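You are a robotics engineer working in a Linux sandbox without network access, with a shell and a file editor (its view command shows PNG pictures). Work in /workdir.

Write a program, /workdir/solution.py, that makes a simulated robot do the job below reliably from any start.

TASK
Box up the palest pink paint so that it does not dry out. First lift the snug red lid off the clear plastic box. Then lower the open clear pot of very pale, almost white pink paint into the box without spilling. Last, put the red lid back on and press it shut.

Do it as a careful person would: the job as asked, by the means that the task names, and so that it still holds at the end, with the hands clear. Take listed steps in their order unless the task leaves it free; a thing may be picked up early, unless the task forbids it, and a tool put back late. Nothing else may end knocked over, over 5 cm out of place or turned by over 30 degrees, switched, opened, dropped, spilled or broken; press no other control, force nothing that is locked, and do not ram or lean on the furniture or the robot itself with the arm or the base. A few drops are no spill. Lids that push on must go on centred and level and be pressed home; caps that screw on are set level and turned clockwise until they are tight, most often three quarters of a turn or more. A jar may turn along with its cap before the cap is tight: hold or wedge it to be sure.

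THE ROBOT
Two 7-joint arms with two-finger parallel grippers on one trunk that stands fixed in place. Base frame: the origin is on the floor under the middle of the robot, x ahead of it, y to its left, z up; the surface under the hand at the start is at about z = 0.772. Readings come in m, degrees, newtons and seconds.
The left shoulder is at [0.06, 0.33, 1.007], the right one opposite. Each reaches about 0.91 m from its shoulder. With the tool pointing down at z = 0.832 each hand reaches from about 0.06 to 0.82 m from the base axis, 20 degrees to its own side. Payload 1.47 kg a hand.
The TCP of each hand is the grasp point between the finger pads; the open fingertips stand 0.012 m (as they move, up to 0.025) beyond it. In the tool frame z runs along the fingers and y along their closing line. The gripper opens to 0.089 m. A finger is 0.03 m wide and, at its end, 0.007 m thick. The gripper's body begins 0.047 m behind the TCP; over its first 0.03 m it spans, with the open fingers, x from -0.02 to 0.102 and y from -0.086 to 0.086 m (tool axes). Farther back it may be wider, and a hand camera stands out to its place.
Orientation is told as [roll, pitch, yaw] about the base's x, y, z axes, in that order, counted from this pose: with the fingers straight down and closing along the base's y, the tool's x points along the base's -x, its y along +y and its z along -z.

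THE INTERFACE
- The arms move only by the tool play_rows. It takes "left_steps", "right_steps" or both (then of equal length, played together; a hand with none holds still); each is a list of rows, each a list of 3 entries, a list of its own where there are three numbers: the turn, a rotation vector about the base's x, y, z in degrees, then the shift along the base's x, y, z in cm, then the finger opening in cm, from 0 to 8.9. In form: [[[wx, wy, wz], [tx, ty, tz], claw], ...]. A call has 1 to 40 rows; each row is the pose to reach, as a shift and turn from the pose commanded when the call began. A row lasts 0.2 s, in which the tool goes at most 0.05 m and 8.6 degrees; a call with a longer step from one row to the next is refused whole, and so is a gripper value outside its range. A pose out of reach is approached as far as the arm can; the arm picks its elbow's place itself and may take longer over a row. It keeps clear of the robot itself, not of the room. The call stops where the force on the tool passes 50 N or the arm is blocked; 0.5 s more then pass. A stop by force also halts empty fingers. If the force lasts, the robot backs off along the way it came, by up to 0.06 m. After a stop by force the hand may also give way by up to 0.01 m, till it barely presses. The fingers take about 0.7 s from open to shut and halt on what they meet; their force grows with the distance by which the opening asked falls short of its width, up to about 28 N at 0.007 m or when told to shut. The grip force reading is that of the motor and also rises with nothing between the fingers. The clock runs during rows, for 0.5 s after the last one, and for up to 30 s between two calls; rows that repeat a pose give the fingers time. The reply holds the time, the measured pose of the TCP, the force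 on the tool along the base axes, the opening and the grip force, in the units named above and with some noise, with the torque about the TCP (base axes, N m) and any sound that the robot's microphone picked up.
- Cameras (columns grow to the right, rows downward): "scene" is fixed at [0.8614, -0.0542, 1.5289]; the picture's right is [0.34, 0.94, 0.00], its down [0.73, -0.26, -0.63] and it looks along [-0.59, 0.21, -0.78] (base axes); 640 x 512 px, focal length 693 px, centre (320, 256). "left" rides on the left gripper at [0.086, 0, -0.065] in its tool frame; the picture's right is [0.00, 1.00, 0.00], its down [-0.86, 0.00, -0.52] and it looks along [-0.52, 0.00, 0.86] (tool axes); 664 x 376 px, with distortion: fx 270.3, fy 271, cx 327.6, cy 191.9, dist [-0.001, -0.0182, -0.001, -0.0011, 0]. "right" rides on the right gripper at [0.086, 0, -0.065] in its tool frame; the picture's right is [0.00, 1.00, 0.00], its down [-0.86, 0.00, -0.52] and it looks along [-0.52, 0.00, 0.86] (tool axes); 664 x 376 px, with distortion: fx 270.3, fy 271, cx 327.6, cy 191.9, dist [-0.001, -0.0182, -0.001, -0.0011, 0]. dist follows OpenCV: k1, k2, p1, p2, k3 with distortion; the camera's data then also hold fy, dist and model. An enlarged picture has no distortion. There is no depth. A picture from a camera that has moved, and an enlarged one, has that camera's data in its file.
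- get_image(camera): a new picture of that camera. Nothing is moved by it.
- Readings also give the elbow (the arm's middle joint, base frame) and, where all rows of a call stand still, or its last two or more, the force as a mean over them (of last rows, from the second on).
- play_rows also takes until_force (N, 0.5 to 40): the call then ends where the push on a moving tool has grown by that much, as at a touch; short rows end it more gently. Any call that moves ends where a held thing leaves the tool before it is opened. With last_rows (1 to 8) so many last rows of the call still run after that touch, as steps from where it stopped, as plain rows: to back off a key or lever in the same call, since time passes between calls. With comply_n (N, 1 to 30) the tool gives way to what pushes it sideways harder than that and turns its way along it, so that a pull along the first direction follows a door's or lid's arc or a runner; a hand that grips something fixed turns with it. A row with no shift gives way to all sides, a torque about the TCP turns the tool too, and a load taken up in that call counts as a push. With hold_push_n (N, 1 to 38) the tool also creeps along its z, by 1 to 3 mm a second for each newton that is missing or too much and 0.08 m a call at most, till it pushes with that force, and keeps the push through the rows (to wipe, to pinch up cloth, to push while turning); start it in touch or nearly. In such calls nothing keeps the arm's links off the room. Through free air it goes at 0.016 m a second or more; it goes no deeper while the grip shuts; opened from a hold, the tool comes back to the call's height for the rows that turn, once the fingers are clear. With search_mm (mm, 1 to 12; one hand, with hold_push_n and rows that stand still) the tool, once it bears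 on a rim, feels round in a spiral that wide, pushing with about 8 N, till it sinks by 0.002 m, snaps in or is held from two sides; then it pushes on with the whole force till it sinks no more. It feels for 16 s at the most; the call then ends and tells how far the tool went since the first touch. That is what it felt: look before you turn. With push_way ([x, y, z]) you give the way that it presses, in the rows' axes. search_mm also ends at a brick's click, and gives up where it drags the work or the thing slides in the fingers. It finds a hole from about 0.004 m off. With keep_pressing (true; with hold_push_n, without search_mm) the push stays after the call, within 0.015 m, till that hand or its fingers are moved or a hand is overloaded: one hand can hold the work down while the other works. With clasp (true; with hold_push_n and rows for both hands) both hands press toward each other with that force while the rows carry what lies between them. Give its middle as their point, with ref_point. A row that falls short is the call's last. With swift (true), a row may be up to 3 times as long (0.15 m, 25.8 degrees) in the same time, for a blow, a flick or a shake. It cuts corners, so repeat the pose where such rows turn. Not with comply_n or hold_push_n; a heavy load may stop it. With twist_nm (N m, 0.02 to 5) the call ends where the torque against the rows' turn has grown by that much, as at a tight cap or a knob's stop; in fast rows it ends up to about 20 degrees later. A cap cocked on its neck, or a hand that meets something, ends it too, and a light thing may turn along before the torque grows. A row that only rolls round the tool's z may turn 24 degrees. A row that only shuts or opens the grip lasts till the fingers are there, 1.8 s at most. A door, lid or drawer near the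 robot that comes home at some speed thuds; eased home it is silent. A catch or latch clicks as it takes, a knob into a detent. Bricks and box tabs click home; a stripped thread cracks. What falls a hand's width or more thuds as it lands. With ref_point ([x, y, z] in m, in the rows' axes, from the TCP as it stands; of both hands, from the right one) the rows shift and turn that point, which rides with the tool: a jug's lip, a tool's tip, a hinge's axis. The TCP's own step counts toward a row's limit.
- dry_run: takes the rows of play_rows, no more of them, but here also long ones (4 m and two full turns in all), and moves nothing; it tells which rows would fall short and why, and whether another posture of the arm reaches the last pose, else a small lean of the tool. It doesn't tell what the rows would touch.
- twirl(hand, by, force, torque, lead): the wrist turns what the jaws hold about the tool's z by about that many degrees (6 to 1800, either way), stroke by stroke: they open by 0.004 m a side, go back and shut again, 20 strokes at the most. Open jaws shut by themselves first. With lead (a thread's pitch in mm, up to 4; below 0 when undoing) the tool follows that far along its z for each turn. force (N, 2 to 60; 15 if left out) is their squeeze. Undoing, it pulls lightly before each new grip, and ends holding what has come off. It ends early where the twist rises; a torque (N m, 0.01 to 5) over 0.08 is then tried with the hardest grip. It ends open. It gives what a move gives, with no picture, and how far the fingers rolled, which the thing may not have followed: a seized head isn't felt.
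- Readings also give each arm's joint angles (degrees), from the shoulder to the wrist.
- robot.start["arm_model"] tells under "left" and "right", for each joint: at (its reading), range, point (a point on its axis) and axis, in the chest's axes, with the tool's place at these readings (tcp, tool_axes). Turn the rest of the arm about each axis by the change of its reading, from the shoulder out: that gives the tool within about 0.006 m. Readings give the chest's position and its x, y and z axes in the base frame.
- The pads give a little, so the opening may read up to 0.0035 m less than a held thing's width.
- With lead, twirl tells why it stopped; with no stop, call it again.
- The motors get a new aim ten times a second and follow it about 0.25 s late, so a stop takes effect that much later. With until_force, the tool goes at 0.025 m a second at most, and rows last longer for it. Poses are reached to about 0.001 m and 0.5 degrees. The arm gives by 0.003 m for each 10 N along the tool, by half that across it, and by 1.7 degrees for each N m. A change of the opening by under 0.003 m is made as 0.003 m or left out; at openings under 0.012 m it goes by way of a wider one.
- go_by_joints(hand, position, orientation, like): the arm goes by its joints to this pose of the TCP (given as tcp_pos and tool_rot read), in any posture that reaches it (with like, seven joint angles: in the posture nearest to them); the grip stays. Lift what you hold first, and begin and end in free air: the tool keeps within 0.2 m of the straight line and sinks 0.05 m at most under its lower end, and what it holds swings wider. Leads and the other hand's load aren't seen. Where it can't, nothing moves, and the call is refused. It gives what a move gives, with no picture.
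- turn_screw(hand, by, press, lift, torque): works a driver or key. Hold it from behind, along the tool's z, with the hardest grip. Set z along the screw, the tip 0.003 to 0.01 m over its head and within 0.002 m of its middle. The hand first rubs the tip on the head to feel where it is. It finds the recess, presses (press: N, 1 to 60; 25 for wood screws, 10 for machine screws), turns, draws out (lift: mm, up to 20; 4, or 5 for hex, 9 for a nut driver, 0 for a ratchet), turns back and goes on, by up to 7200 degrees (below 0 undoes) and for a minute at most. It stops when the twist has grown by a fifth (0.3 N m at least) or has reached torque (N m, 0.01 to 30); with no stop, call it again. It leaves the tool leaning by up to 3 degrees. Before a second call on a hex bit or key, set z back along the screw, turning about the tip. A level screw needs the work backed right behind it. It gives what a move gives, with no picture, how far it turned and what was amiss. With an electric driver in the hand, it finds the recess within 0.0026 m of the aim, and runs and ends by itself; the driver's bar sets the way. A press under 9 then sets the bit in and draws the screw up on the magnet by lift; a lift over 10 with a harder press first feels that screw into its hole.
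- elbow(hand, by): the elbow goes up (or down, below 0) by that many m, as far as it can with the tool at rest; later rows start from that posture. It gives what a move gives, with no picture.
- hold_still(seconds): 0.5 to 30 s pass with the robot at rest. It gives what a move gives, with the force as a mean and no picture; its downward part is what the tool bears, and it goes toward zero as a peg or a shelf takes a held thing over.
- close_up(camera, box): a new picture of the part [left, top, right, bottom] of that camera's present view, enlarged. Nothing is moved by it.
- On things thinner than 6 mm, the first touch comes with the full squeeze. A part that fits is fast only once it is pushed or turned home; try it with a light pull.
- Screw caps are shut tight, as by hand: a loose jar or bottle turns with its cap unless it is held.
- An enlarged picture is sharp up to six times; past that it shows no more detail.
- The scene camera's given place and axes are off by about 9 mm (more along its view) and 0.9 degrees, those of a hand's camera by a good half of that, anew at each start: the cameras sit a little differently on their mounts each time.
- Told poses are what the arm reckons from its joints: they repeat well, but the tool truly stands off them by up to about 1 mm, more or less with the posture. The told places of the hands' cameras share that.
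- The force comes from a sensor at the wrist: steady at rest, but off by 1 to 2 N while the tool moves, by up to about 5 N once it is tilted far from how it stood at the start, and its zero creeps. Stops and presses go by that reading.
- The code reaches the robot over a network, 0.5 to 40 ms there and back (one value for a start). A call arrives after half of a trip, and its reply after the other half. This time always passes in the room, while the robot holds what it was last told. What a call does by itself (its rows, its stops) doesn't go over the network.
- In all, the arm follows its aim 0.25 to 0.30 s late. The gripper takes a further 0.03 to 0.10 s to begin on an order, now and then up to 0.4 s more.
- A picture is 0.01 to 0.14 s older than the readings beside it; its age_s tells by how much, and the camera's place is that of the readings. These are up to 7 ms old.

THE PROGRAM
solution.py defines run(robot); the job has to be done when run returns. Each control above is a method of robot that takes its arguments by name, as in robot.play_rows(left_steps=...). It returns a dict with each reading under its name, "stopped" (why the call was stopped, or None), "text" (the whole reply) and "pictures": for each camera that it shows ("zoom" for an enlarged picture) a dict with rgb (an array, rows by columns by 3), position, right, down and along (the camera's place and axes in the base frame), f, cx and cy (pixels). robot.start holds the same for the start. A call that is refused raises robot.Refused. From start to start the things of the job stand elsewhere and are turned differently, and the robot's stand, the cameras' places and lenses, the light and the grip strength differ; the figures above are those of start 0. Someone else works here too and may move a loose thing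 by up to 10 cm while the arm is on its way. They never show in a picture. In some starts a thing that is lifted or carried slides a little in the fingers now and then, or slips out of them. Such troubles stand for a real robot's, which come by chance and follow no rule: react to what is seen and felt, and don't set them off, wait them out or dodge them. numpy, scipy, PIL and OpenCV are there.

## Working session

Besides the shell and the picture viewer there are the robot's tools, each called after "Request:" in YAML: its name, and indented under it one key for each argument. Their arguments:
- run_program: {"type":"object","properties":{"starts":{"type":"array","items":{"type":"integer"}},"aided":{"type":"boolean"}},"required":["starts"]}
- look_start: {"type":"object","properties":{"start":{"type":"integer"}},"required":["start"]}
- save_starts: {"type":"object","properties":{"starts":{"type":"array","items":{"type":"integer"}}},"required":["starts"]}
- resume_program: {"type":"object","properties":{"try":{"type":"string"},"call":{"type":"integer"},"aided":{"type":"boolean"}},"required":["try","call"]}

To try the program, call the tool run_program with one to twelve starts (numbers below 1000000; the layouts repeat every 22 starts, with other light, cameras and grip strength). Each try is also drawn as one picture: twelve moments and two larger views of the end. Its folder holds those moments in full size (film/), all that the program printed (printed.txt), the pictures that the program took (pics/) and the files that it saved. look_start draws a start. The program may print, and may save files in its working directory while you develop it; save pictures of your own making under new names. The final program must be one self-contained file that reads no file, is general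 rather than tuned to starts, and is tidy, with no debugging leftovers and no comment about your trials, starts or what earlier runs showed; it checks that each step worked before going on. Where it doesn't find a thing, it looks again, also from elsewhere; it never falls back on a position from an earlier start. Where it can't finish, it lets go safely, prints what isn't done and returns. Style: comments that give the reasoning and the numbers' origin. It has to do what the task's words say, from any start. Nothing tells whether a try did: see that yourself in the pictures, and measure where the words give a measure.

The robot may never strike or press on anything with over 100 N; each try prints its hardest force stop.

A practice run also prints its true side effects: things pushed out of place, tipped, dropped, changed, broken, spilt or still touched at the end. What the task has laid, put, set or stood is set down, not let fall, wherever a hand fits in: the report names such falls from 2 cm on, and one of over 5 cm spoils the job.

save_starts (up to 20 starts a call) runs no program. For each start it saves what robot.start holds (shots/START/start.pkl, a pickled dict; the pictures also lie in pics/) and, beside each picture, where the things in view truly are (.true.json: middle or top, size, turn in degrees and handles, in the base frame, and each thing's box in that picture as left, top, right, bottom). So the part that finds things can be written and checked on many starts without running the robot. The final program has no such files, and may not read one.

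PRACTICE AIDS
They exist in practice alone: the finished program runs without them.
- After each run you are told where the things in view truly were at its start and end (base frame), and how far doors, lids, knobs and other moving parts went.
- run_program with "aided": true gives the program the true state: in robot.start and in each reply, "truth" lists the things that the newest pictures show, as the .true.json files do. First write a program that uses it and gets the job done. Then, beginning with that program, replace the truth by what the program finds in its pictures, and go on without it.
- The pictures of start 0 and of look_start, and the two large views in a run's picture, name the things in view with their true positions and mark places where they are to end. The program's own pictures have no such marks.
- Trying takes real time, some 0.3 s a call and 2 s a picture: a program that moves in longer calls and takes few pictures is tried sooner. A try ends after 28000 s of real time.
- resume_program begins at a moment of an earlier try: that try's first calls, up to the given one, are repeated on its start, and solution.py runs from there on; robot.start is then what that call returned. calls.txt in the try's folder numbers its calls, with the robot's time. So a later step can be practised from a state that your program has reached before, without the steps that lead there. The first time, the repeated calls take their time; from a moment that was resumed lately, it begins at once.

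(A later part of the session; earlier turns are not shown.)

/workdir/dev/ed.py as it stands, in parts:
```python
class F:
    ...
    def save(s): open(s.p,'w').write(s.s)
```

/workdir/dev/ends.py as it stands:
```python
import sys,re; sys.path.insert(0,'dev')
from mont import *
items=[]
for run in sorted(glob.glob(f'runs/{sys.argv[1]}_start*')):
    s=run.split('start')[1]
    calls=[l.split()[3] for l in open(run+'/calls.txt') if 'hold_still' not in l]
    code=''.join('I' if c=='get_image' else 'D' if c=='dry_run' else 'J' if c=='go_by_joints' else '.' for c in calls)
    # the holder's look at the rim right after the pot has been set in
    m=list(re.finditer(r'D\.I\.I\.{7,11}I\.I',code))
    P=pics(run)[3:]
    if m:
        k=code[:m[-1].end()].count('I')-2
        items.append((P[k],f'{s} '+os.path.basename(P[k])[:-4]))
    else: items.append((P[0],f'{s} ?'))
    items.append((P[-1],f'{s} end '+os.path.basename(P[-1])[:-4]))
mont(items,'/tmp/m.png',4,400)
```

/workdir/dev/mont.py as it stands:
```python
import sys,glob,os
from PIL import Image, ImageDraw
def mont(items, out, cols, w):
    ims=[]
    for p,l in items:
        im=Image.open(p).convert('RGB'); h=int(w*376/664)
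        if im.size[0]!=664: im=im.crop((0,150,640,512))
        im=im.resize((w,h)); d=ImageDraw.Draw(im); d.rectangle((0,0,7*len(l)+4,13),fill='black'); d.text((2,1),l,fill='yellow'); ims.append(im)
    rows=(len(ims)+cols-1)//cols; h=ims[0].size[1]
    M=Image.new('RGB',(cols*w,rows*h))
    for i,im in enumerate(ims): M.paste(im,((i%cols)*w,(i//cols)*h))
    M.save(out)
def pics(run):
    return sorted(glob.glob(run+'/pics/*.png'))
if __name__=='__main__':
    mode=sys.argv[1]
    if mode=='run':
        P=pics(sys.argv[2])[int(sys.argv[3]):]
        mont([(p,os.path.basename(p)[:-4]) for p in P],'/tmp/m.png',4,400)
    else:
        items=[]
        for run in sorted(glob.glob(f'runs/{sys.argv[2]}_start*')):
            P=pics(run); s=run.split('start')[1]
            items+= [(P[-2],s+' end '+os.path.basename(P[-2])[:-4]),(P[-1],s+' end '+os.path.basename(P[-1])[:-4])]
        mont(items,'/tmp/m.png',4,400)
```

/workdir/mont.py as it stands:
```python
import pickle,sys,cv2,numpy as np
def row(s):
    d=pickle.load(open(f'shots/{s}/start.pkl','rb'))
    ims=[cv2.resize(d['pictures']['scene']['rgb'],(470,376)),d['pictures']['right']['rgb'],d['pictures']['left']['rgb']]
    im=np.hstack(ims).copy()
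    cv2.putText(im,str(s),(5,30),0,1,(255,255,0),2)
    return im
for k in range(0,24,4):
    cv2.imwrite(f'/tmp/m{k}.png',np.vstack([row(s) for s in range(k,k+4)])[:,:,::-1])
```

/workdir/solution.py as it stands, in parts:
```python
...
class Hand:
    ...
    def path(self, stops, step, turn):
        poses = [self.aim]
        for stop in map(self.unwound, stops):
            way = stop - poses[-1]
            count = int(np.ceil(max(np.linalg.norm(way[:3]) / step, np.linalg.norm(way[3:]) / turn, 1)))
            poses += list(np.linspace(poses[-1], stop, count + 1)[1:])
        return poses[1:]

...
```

View /tmp/m.png

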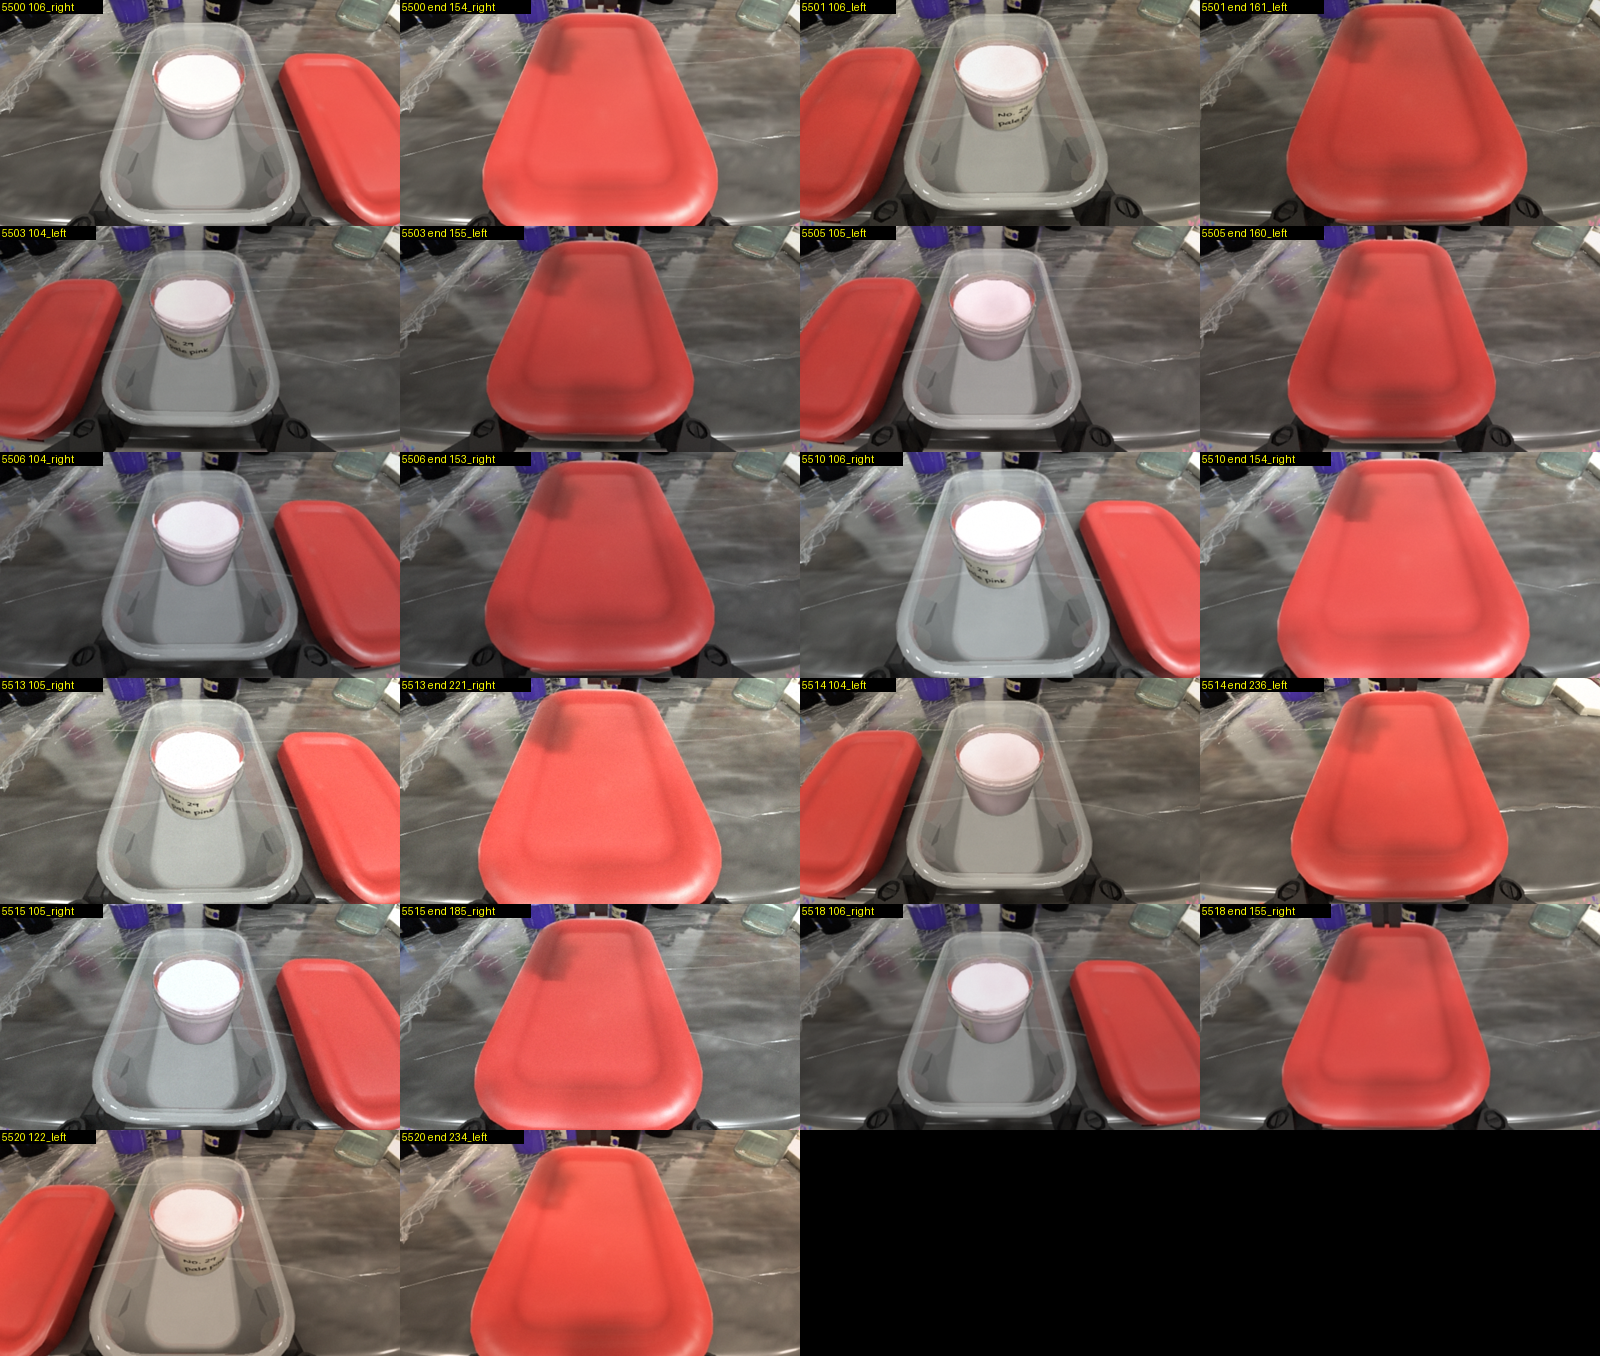

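View /tmp/m2.png

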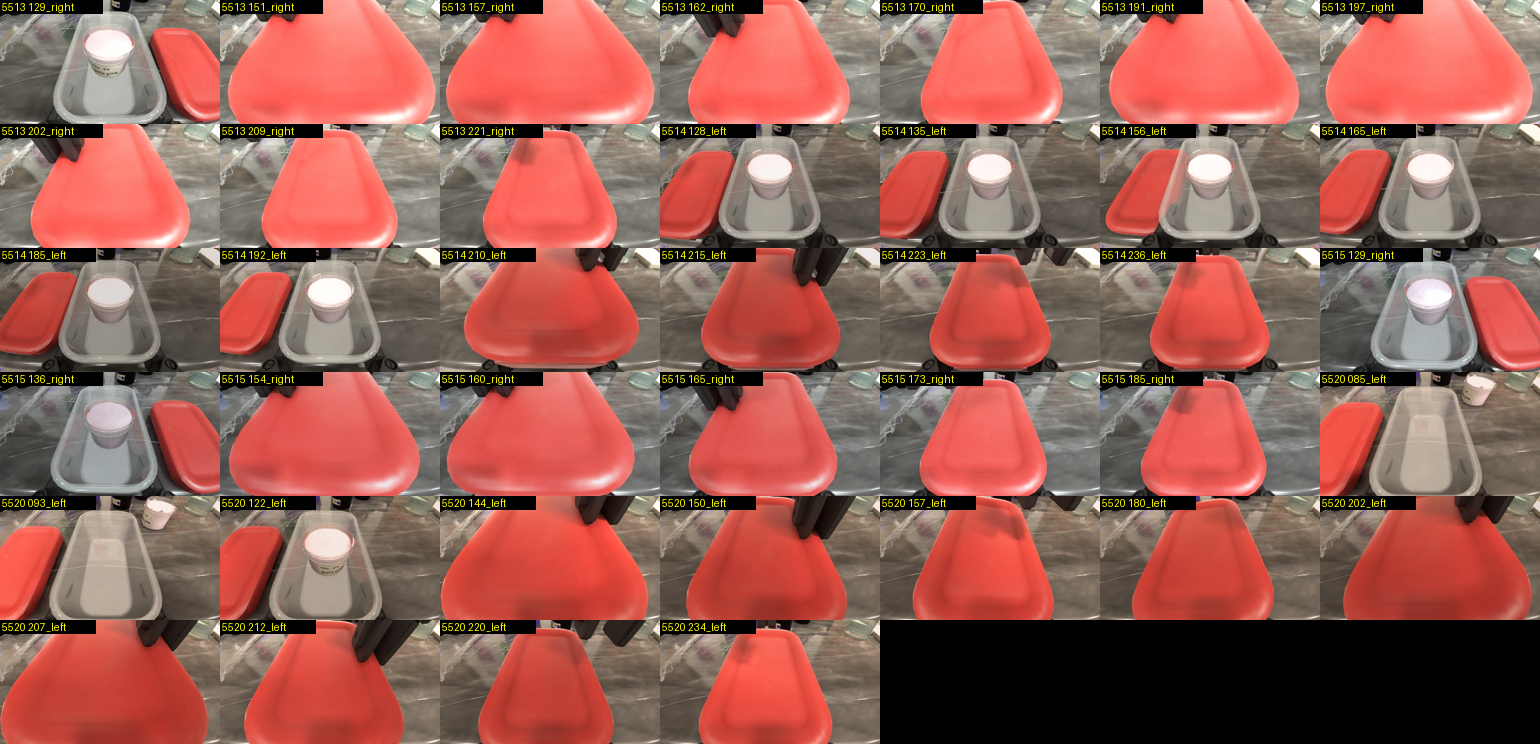

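Request:
run_program:
  starts: [5502,5504,5507,5508,5509,5511,5512,5516,5517,5519,5521]

```text
start 5502: the program ran to its end; ended at 180 s after 136 calls; force stops 0; side effects: none; picture: runs/075_start5502/film.png
truly, at the start (base frame, m): odds box middle [0.53, -0.05, 0.802], turned 0.0 degrees; pot of pale pink paint middle [0.679, -0.132, 0.799], turned 1.0 degrees; lid middle [0.53, -0.05, 0.831], turned 0.0 degrees
truly, at the end (base frame, m): odds box middle [0.531, -0.051, 0.802], turned 0.0 degrees; lid middle [0.531, -0.051, 0.831], turned 0.0 degrees; rinse jar middle [0.76, -0.345, 0.822], turned -90.0 degrees; pot of violet paint middle [0.777, -0.095, 0.799], turned -143.0 degrees; pot of violet paint middle [0.771, 0.069, 0.799], turned -139.0 degrees; canvas middle [0.785, -0.5, 0.78], turned -88.0 degrees; pot of violet paint middle [0.831, 0.012, 0.855], turned -121.0 degrees; pot lid middle [0.831, 0.011, 0.822], turned -125.0 degrees; pot of violet paint middle [0.831, 0.011, 0.799], turned -125.0 degrees
Done: the pot is in the box and the lid is shut.

start 5504: the program ran to its end; ended at 207 s after 165 calls; force stops 0; side effects: none; picture: runs/075_start5504/film.png
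truly, at the start (base frame, m): odds box middle [0.58, 0.0, 0.802], turned 0.0 degrees; pot of pale pink paint middle [0.67, 0.111, 0.799], turned 0.0 degrees; lid middle [0.58, 0.0, 0.831], turned 0.0 degrees
truly, at the end (base frame, m): odds box middle [0.58, 0.0, 0.802], turned -1.0 degrees; lid middle [0.58, 0.0, 0.831], turned -1.0 degrees; finished canvas middle [0.62, 0.43, 0.756], turned -99.0 degrees; pot of violet paint middle [0.827, -0.045, 0.799], turned -143.0 degrees; pot of violet paint middle [0.821, 0.119, 0.799], turned -139.0 degrees; pot of cobalt paint middle [0.781, 0.436, 0.775], turned -131.0 degrees; pot of violet paint middle [0.881, 0.062, 0.855], turned -121.0 degrees; pot lid middle [0.881, 0.061, 0.822], turned -125.0 degrees; pot of violet paint middle [0.881, 0.061, 0.799], turned -125.0 degrees
Done: the pot is in the box and the lid is shut.

start 5507: the program ran to its end; ended at 208 s after 169 calls; force stops 0; side effects: none; picture: runs/075_start5507/film.png
truly, at the start (base frame, m): odds box middle [0.48, 0.0, 0.802], turned 0.0 degrees; pot of pale pink paint middle [0.573, 0.203, 0.799], turned -14.0 degrees; lid middle [0.48, 0.0, 0.831], turned 0.0 degrees; rinse jar middle [0.71, -0.295, 0.822], turned -90.0 degrees; pot of violet paint middle [0.727, -0.045, 0.799], turned -143.0 degrees; finished canvas middle [0.52, 0.43, 0.756], turned -99.0 degrees; pot of violet paint middle [0.781, 0.062, 0.855], turned -121.0 degrees; pot of violet paint middle [0.808, -0.133, 0.799], turned 28.0 degrees
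truly, at the end (base frame, m): odds box middle [0.481, -0.001, 0.802], turned 0.0 degrees; pot of pale pink paint middle [0.494, 0.001, 0.803], turned -15.0 degrees; lid middle [0.481, -0.001, 0.831], turned 0.0 degrees; finished canvas middle [0.52, 0.43, 0.756], turned -99.0 degrees; pot of cobalt paint middle [0.681, 0.436, 0.775], turned -131.0 degrees; pot of cobalt paint middle [0.767, 0.351, 0.775], turned -141.0 degrees; pot of violet paint middle [0.727, -0.045, 0.799], turned -143.0 degrees; pot of cobalt paint middle [0.763, 0.437, 0.775], turned -109.0 degrees; pot of violet paint middle [0.721, 0.119, 0.799], turned -139.0 degrees; cup of sky blue paint middle [0.749, 0.533, 0.775], turned -126.0 degrees; pot of violet paint middle [0.781, 0.062, 0.855], turned -121.0 degrees; pot lid middle [0.781, 0.061, 0.822], turned -125.0 degrees; pot of violet paint middle [0.781, 0.061, 0.799], turned -125.0 degrees; sheet of paper middle [0.5, 0.69, 0.748], its own corners [[0.421, 0.791, 0.748], [0.432, 0.581, 0.749], [0.58, 0.589, 0.748], [0.569, 0.799, 0.748]], 100% lying open
Done: the pot is in the box and the lid is shut.

start 5508: the program ran to its end; ended at 184 s after 140 calls; force stops 0; side effects: none; picture: runs/075_start5508/film.png
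truly, at the start (base frame, m): odds box middle [0.48, 0.0, 0.802], turned 0.0 degrees; pot of pale pink paint middle [0.573, 0.15, 0.799], turned -51.0 degrees; lid middle [0.48, 0.0, 0.831], turned 0.0 degrees; finished canvas middle [0.52, 0.43, 0.756], turned -99.0 degrees; pot of violet paint middle [0.721, 0.119, 0.799], turned -139.0 degrees
truly, at the end (base frame, m): odds box middle [0.481, 0.0, 0.802], turned 0.0 degrees; lid middle [0.481, 0.0, 0.831], turned 0.0 degrees; finished canvas middle [0.52, 0.43, 0.756], turned -99.0 degrees; pot of cobalt paint middle [0.681, 0.436, 0.775], turned -131.0 degrees; pot of cobalt paint middle [0.767, 0.351, 0.775], turned -141.0 degrees; pot of violet paint middle [0.727, -0.045, 0.799], turned -143.0 degrees; pot of cobalt paint middle [0.763, 0.437, 0.775], turned -109.0 degrees; pot of violet paint middle [0.721, 0.119, 0.799], turned -139.0 degrees; cup of sky blue paint middle [0.749, 0.533, 0.775], turned -126.0 degrees; pot of violet paint middle [0.781, 0.062, 0.855], turned -121.0 degrees; pot lid middle [0.781, 0.061, 0.822], turned -125.0 degrees; pot of violet paint middle [0.781, 0.061, 0.799], turned -125.0 degrees; sheet of paper middle [0.5, 0.69, 0.748], its own corners [[0.421, 0.791, 0.748], [0.432, 0.581, 0.749], [0.58, 0.589, 0.748], [0.569, 0.799, 0.748]], 100% lying open
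Done: the pot is in the box and the lid is shut.

start 5509: the program ran to its end; ended at 175 s after 134 calls; force stops 0; side effects: none; picture: runs/075_start5509/film.png
truly, at the start (base frame, m): odds box middle [0.48, 0.0, 0.802], turned 0.0 degrees; pot of pale pink paint middle [0.521, 0.14, 0.799], turned 106.0 degrees; lid middle [0.48, 0.0, 0.831], turned 0.0 degrees; finished canvas middle [0.52, 0.43, 0.756], turned -99.0 degrees; pot of violet paint middle [0.721, 0.119, 0.799], turned -139.0 degrees; pot of violet paint middle [0.781, 0.062, 0.855], turned -121.0 degrees; pot lid middle [0.781, 0.061, 0.822], turned -125.0 degrees
truly, at the end (base frame, m): odds box middle [0.481, -0.001, 0.802], turned 0.0 degrees; lid middle [0.481, -0.001, 0.831], turned 0.0 degrees; finished canvas middle [0.52, 0.43, 0.756], turned -99.0 degrees; pot of cobalt paint middle [0.681, 0.436, 0.775], turned -131.0 degrees; pot of cobalt paint middle [0.767, 0.351, 0.775], turned -141.0 degrees; pot of violet paint middle [0.727, -0.045, 0.799], turned -143.0 degrees; pot of cobalt paint middle [0.763, 0.437, 0.775], turned -109.0 degrees; pot of violet paint middle [0.721, 0.119, 0.799], turned -139.0 degrees; cup of sky blue paint middle [0.749, 0.533, 0.775], turned -126.0 degrees; pot of violet paint middle [0.781, 0.062, 0.855], turned -121.0 degrees; pot lid middle [0.781, 0.061, 0.822], turned -125.0 degrees; pot of violet paint middle [0.781, 0.061, 0.799], turned -125.0 degrees; sheet of paper middle [0.5, 0.69, 0.748], its own corners [[0.421, 0.791, 0.748], [0.432, 0.581, 0.749], [0.58, 0.589, 0.748], [0.569, 0.799, 0.748]], 100% lying open
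Done: the pot is in the box and the lid is shut.

start 5511: the program ran to its end; ended at 181 s after 139 calls; force stops 0; side effects: none; picture: runs/075_start5511/film.png
truly, at the start (base frame, m): odds box middle [0.48, 0.0, 0.802], turned 0.0 degrees; pot of pale pink paint middle [0.517, 0.15, 0.799], turned 34.0 degrees; lid middle [0.48, 0.0, 0.831], turned 0.0 degrees; rinse jar middle [0.71, -0.295, 0.822], turned -90.0 degrees; pot of violet paint middle [0.727, -0.045, 0.799], turned -143.0 degrees
truly, at the end (base frame, m): odds box middle [0.481, 0.001, 0.802], turned 0.0 degrees; lid middle [0.481, 0.001, 0.831], turned 0.0 degrees; finished canvas middle [0.52, 0.43, 0.756], turned -99.0 degrees; pot of cobalt paint middle [0.681, 0.436, 0.775], turned -131.0 degrees; pot of cobalt paint middle [0.767, 0.351, 0.775], turned -141.0 degrees; pot of cobalt paint middle [0.763, 0.437, 0.775], turned -109.0 degrees; pot of violet paint middle [0.727, -0.045, 0.799], turned -143.0 degrees; pot of violet paint middle [0.721, 0.119, 0.799], turned -139.0 degrees; cup of sky blue paint middle [0.749, 0.533, 0.775], turned -126.0 degrees; pot of violet paint middle [0.781, 0.062, 0.855], turned -121.0 degrees; pot lid middle [0.781, 0.061, 0.822], turned -125.0 degrees; pot of violet paint middle [0.781, 0.061, 0.799], turned -125.0 degrees; sheet of paper middle [0.5, 0.69, 0.748], its own corners [[0.421, 0.791, 0.748], [0.432, 0.581, 0.749], [0.58, 0.589, 0.748], [0.569, 0.799, 0.748]], 100% lying open
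Done: the pot is in the box and the lid is shut.

start 5512: the program ran to its end; ended at 187 s after 142 calls; force stops 0; side effects: none; picture: runs/075_start5512/film.png
truly, at the start (base frame, m): odds box middle [0.58, 0.0, 0.802], turned 0.0 degrees; pot of pale pink paint middle [0.713, 0.162, 0.799], turned -23.0 degrees; lid middle [0.58, 0.0, 0.831], turned 0.0 degrees
truly, at the end (base frame, m): odds box middle [0.581, 0.001, 0.802], turned -1.0 degrees; lid middle [0.581, 0.001, 0.831], turned -1.0 degrees; finished canvas middle [0.62, 0.43, 0.756], turned -99.0 degrees; pot of violet paint middle [0.827, -0.045, 0.799], turned -143.0 degrees; pot of violet paint middle [0.821, 0.119, 0.799], turned -139.0 degrees; pot of cobalt paint middle [0.781, 0.436, 0.775], turned -131.0 degrees; pot of violet paint middle [0.881, 0.062, 0.855], turned -121.0 degrees; pot lid middle [0.881, 0.061, 0.822], turned -125.0 degrees; pot of violet paint middle [0.881, 0.061, 0.799], turned -125.0 degrees
Done: the pot is in the box and the lid is shut.

start 5516: the program ran to its end; ended at 186 s after 140 calls; force stops 0; side effects: none; picture: runs/075_start5516/film.png
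truly, at the start (base frame, m): odds box middle [0.53, -0.05, 0.802], turned 0.0 degrees; pot of pale pink paint middle [0.669, 0.058, 0.799], turned 93.0 degrees; lid middle [0.53, -0.05, 0.831], turned 0.0 degrees
truly, at the end (base frame, m): odds box middle [0.53, -0.05, 0.802], turned 0.0 degrees; lid middle [0.53, -0.05, 0.831], turned 0.0 degrees; finished canvas middle [0.57, 0.38, 0.756], turned -99.0 degrees; pot of cobalt paint middle [0.731, 0.386, 0.775], turned -131.0 degrees; pot of violet paint middle [0.777, -0.095, 0.799], turned -143.0 degrees; pot of violet paint middle [0.771, 0.069, 0.799], turned -139.0 degrees; sheet of paper middle [0.55, 0.64, 0.748], its own corners [[0.471, 0.741, 0.748], [0.482, 0.531, 0.749], [0.629, 0.539, 0.748], [0.618, 0.749, 0.748]], 100% lying open; pot of cobalt paint middle [0.813, 0.387, 0.775], turned -109.0 degrees; cup of sky blue paint middle [0.799, 0.483, 0.775], turned -126.0 degrees; pot of cobalt paint middle [0.817, 0.302, 0.775], turned -141.0 degrees; pot of violet paint middle [0.831, 0.012, 0.855], turned -121.0 degrees; pot lid middle [0.831, 0.011, 0.822], turned -125.0 degrees; pot of violet paint middle [0.831, 0.011, 0.799], turned -125.0 degrees
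Done: the pot is in the box and the lid is shut.

start 5517: the program ran to its end; ended at 210 s after 172 calls; force stops 0; side effects: none; picture: runs/075_start5517/film.png
truly, at the start (base frame, m): odds box middle [0.53, -0.05, 0.802], turned 0.0 degrees; pot of pale pink paint middle [0.651, 0.071, 0.799], turned -121.0 degrees; lid middle [0.53, -0.05, 0.831], turned 0.0 degrees
truly, at the end (base frame, m): odds box middle [0.53, -0.052, 0.802], turned 0.0 degrees; lid middle [0.53, -0.052, 0.831], turned 0.0 degrees; finished canvas middle [0.57, 0.38, 0.756], turned -99.0 degrees; pot of cobalt paint middle [0.731, 0.386, 0.775], turned -131.0 degrees; pot of violet paint middle [0.777, -0.095, 0.799], turned -143.0 degrees; pot of violet paint middle [0.771, 0.069, 0.799], turned -139.0 degrees; sheet of paper middle [0.55, 0.64, 0.748], its own corners [[0.471, 0.741, 0.748], [0.482, 0.531, 0.749], [0.63, 0.539, 0.748], [0.619, 0.749, 0.748]], 100% lying open; pot of cobalt paint middle [0.813, 0.387, 0.775], turned -109.0 degrees; cup of sky blue paint middle [0.799, 0.483, 0.775], turned -126.0 degrees; pot of cobalt paint middle [0.817, 0.301, 0.775], turned -141.0 degrees; pot of violet paint middle [0.831, 0.012, 0.855], turned -121.0 degrees; pot lid middle [0.831, 0.011, 0.822], turned -125.0 degrees; pot of violet paint middle [0.831, 0.011, 0.799], turned -125.0 degrees
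Done: the pot is in the box and the lid is shut.

start 5519: the program ran to its end; ended at 176 s after 135 calls; force stops 0; side effects: none; picture: runs/075_start5519/film.png
truly, at the start (base frame, m): odds box middle [0.53, 0.0, 0.802], turned 0.0 degrees; pot of pale pink paint middle [0.648, 0.149, 0.799], turned 69.0 degrees; lid middle [0.53, 0.0, 0.831], turned 0.0 degrees
truly, at the end (base frame, m): odds box middle [0.531, 0.0, 0.802], turned -1.0 degrees; lid middle [0.531, 0.0, 0.831], turned -1.0 degrees; finished canvas middle [0.57, 0.43, 0.756], turned -99.0 degrees; pot of cobalt paint middle [0.731, 0.436, 0.775], turned -131.0 degrees; pot of violet paint middle [0.777, -0.045, 0.799], turned -143.0 degrees; pot of violet paint middle [0.771, 0.119, 0.799], turned -139.0 degrees; pot of cobalt paint middle [0.817, 0.352, 0.775], turned -141.0 degrees; pot of cobalt paint middle [0.813, 0.437, 0.775], turned -109.0 degrees; pot of violet paint middle [0.831, 0.062, 0.855], turned -121.0 degrees; pot lid middle [0.831, 0.061, 0.822], turned -125.0 degrees; pot of violet paint middle [0.831, 0.061, 0.799], turned -125.0 degrees; cup of sky blue paint middle [0.799, 0.533, 0.775], turned -126.0 degrees
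Done: the pot is in the box and the lid is shut.

start 5521: the program ran to its end; ended at 177 s after 134 calls; force stops 0; side effects: none; picture: runs/075_start5521/film.png
truly, at the start (base frame, m): odds box middle [0.53, -0.05, 0.802], turned 0.0 degrees; pot of pale pink paint middle [0.596, 0.081, 0.799], turned -16.0 degrees; lid middle [0.53, -0.05, 0.831], turned 0.0 degrees; rinse jar middle [0.76, -0.345, 0.822], turned -90.0 degrees
truly, at the end (base frame, m): odds box middle [0.53, -0.051, 0.802], turned 0.0 degrees; pot of pale pink paint middle [0.543, -0.05, 0.803], turned -15.0 degrees; lid middle [0.53, -0.051, 0.831], turned 0.0 degrees; finished canvas middle [0.57, 0.38, 0.756], turned -99.0 degrees; pot of cobalt paint middle [0.731, 0.386, 0.775], turned -131.0 degrees; pot of violet paint middle [0.777, -0.095, 0.799], turned -143.0 degrees; pot of violet paint middle [0.771, 0.069, 0.799], turned -139.0 degrees; sheet of paper middle [0.55, 0.64, 0.748], its own corners [[0.471, 0.741, 0.748], [0.482, 0.531, 0.749], [0.63, 0.539, 0.748], [0.619, 0.749, 0.748]], 100% lying open; pot of cobalt paint middle [0.813, 0.387, 0.775], turned -109.0 degrees; cup of sky blue paint middle [0.799, 0.483, 0.775], turned -126.0 degrees; pot of cobalt paint middle [0.817, 0.301, 0.775], turned -141.0 degrees; pot of violet paint middle [0.831, 0.012, 0.855], turned -121.0 degrees; pot lid middle [0.831, 0.011, 0.822], turned -125.0 degrees; pot of violet paint middle [0.831, 0.011, 0.799], turned -125.0 degrees
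Done: the pot is in the box and the lid is shut.
```

```bash
cd /workdir; md5sum solution.py; N=$(ls runs | tail -1 | cut -c1-3); echo $N; python3 dev/ends.py $N; for r in runs/${N}_*; do echo -n "${r##*start} "; awk '{c=$4; if(c=="hold_still")next; printf "%s", c=="get_image"?"I":c=="dry_run"?"D":c=="go_by_joints"?"J":"."} END{print ""}' $r/calls.txt | cut -c30-; done
```

```text
cf170689d3aecb64b77c4660b5c50ed1  solution.py
075
5502 .IID.I.................IID.I.I........I.ID.I.........II.II...II........II.J...
5504 .IID.I.................IID.I.I.......I.ID.I...........II.I.ID.I.........II.II.II...II........II.J...
5507 .IID.I.................IID.I.I........I.ID.I..........II.I.ID.I.........II.II.II.II...II.......II.J...
5508 .IID.I.................IID.I.I........I.ID.I.........II.II.II...II.......II.J...
5509 .IID.I.................IID.I.I.......I.ID.I.........II.II...II.......II.J...
5511 .IID.I.................IID.I.I.......I.ID.I.........II.II.II...II.......II.J...
5512 .IID.I.................IID.I.I........I.ID.I.........II.II.II...II.........II.J...
5516 .IID.I.................IID.I.I........I.ID.I.........II.II.II...II.......II.J...
5517 .IID.I.................IID.I.I........I.ID.I.........II.II.II...II.ID.I.........II.II...II.......II.J...
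5519 .IID.I.................IID.I.I........I.ID.I.........II.II...II.......II.J...
5521 .IID.I.................IID.I.I.......I.ID.I.........II.II...II.......II.J...
```

```bash
cd /workdir; md5sum solution.py runs/075_start5521/solution.py; python3 dev/ends.py 075; python3 - <<'E'
import sys; sys.path.insert(0,'dev')
from mont import *
Image.open('/tmp/m.png').resize((1200,1017)).save('/tmp/m.png')
items=[]
def add(s,lo,hi):
    for p in pics(f'runs/075_start{s}'):
        n,c=os.path.basename(p)[:-4].split('_')
        if lo<=int(n)<=hi and c=='right': items.append((p,f'{s} {n}_{c}'))
add(5504,110,140); add(5507,110,140); add(5517,140,155)
print(len(items)); mont(items,'/tmp/m2.png',5,260)
E
```

```text
cf170689d3aecb64b77c4660b5c50ed1  solution.py
cf170689d3aecb64b77c4660b5c50ed1  runs/075_start5521/solution.py
4
```

View /tmp/m.png

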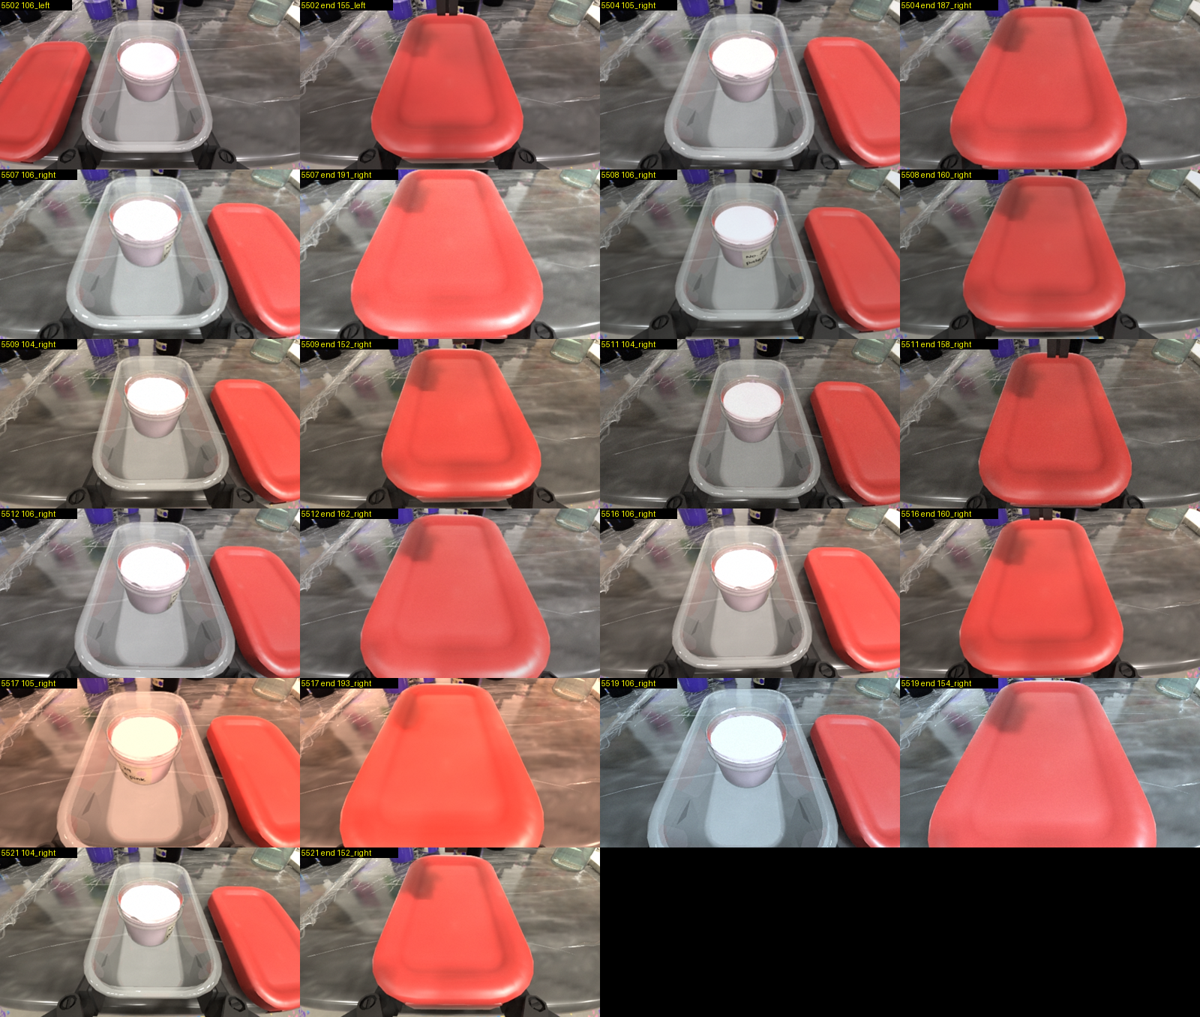

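View /tmp/m2.png

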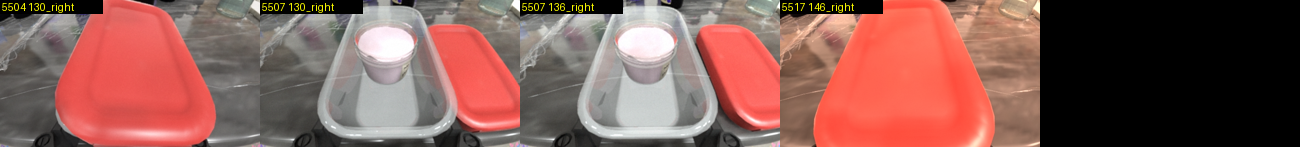

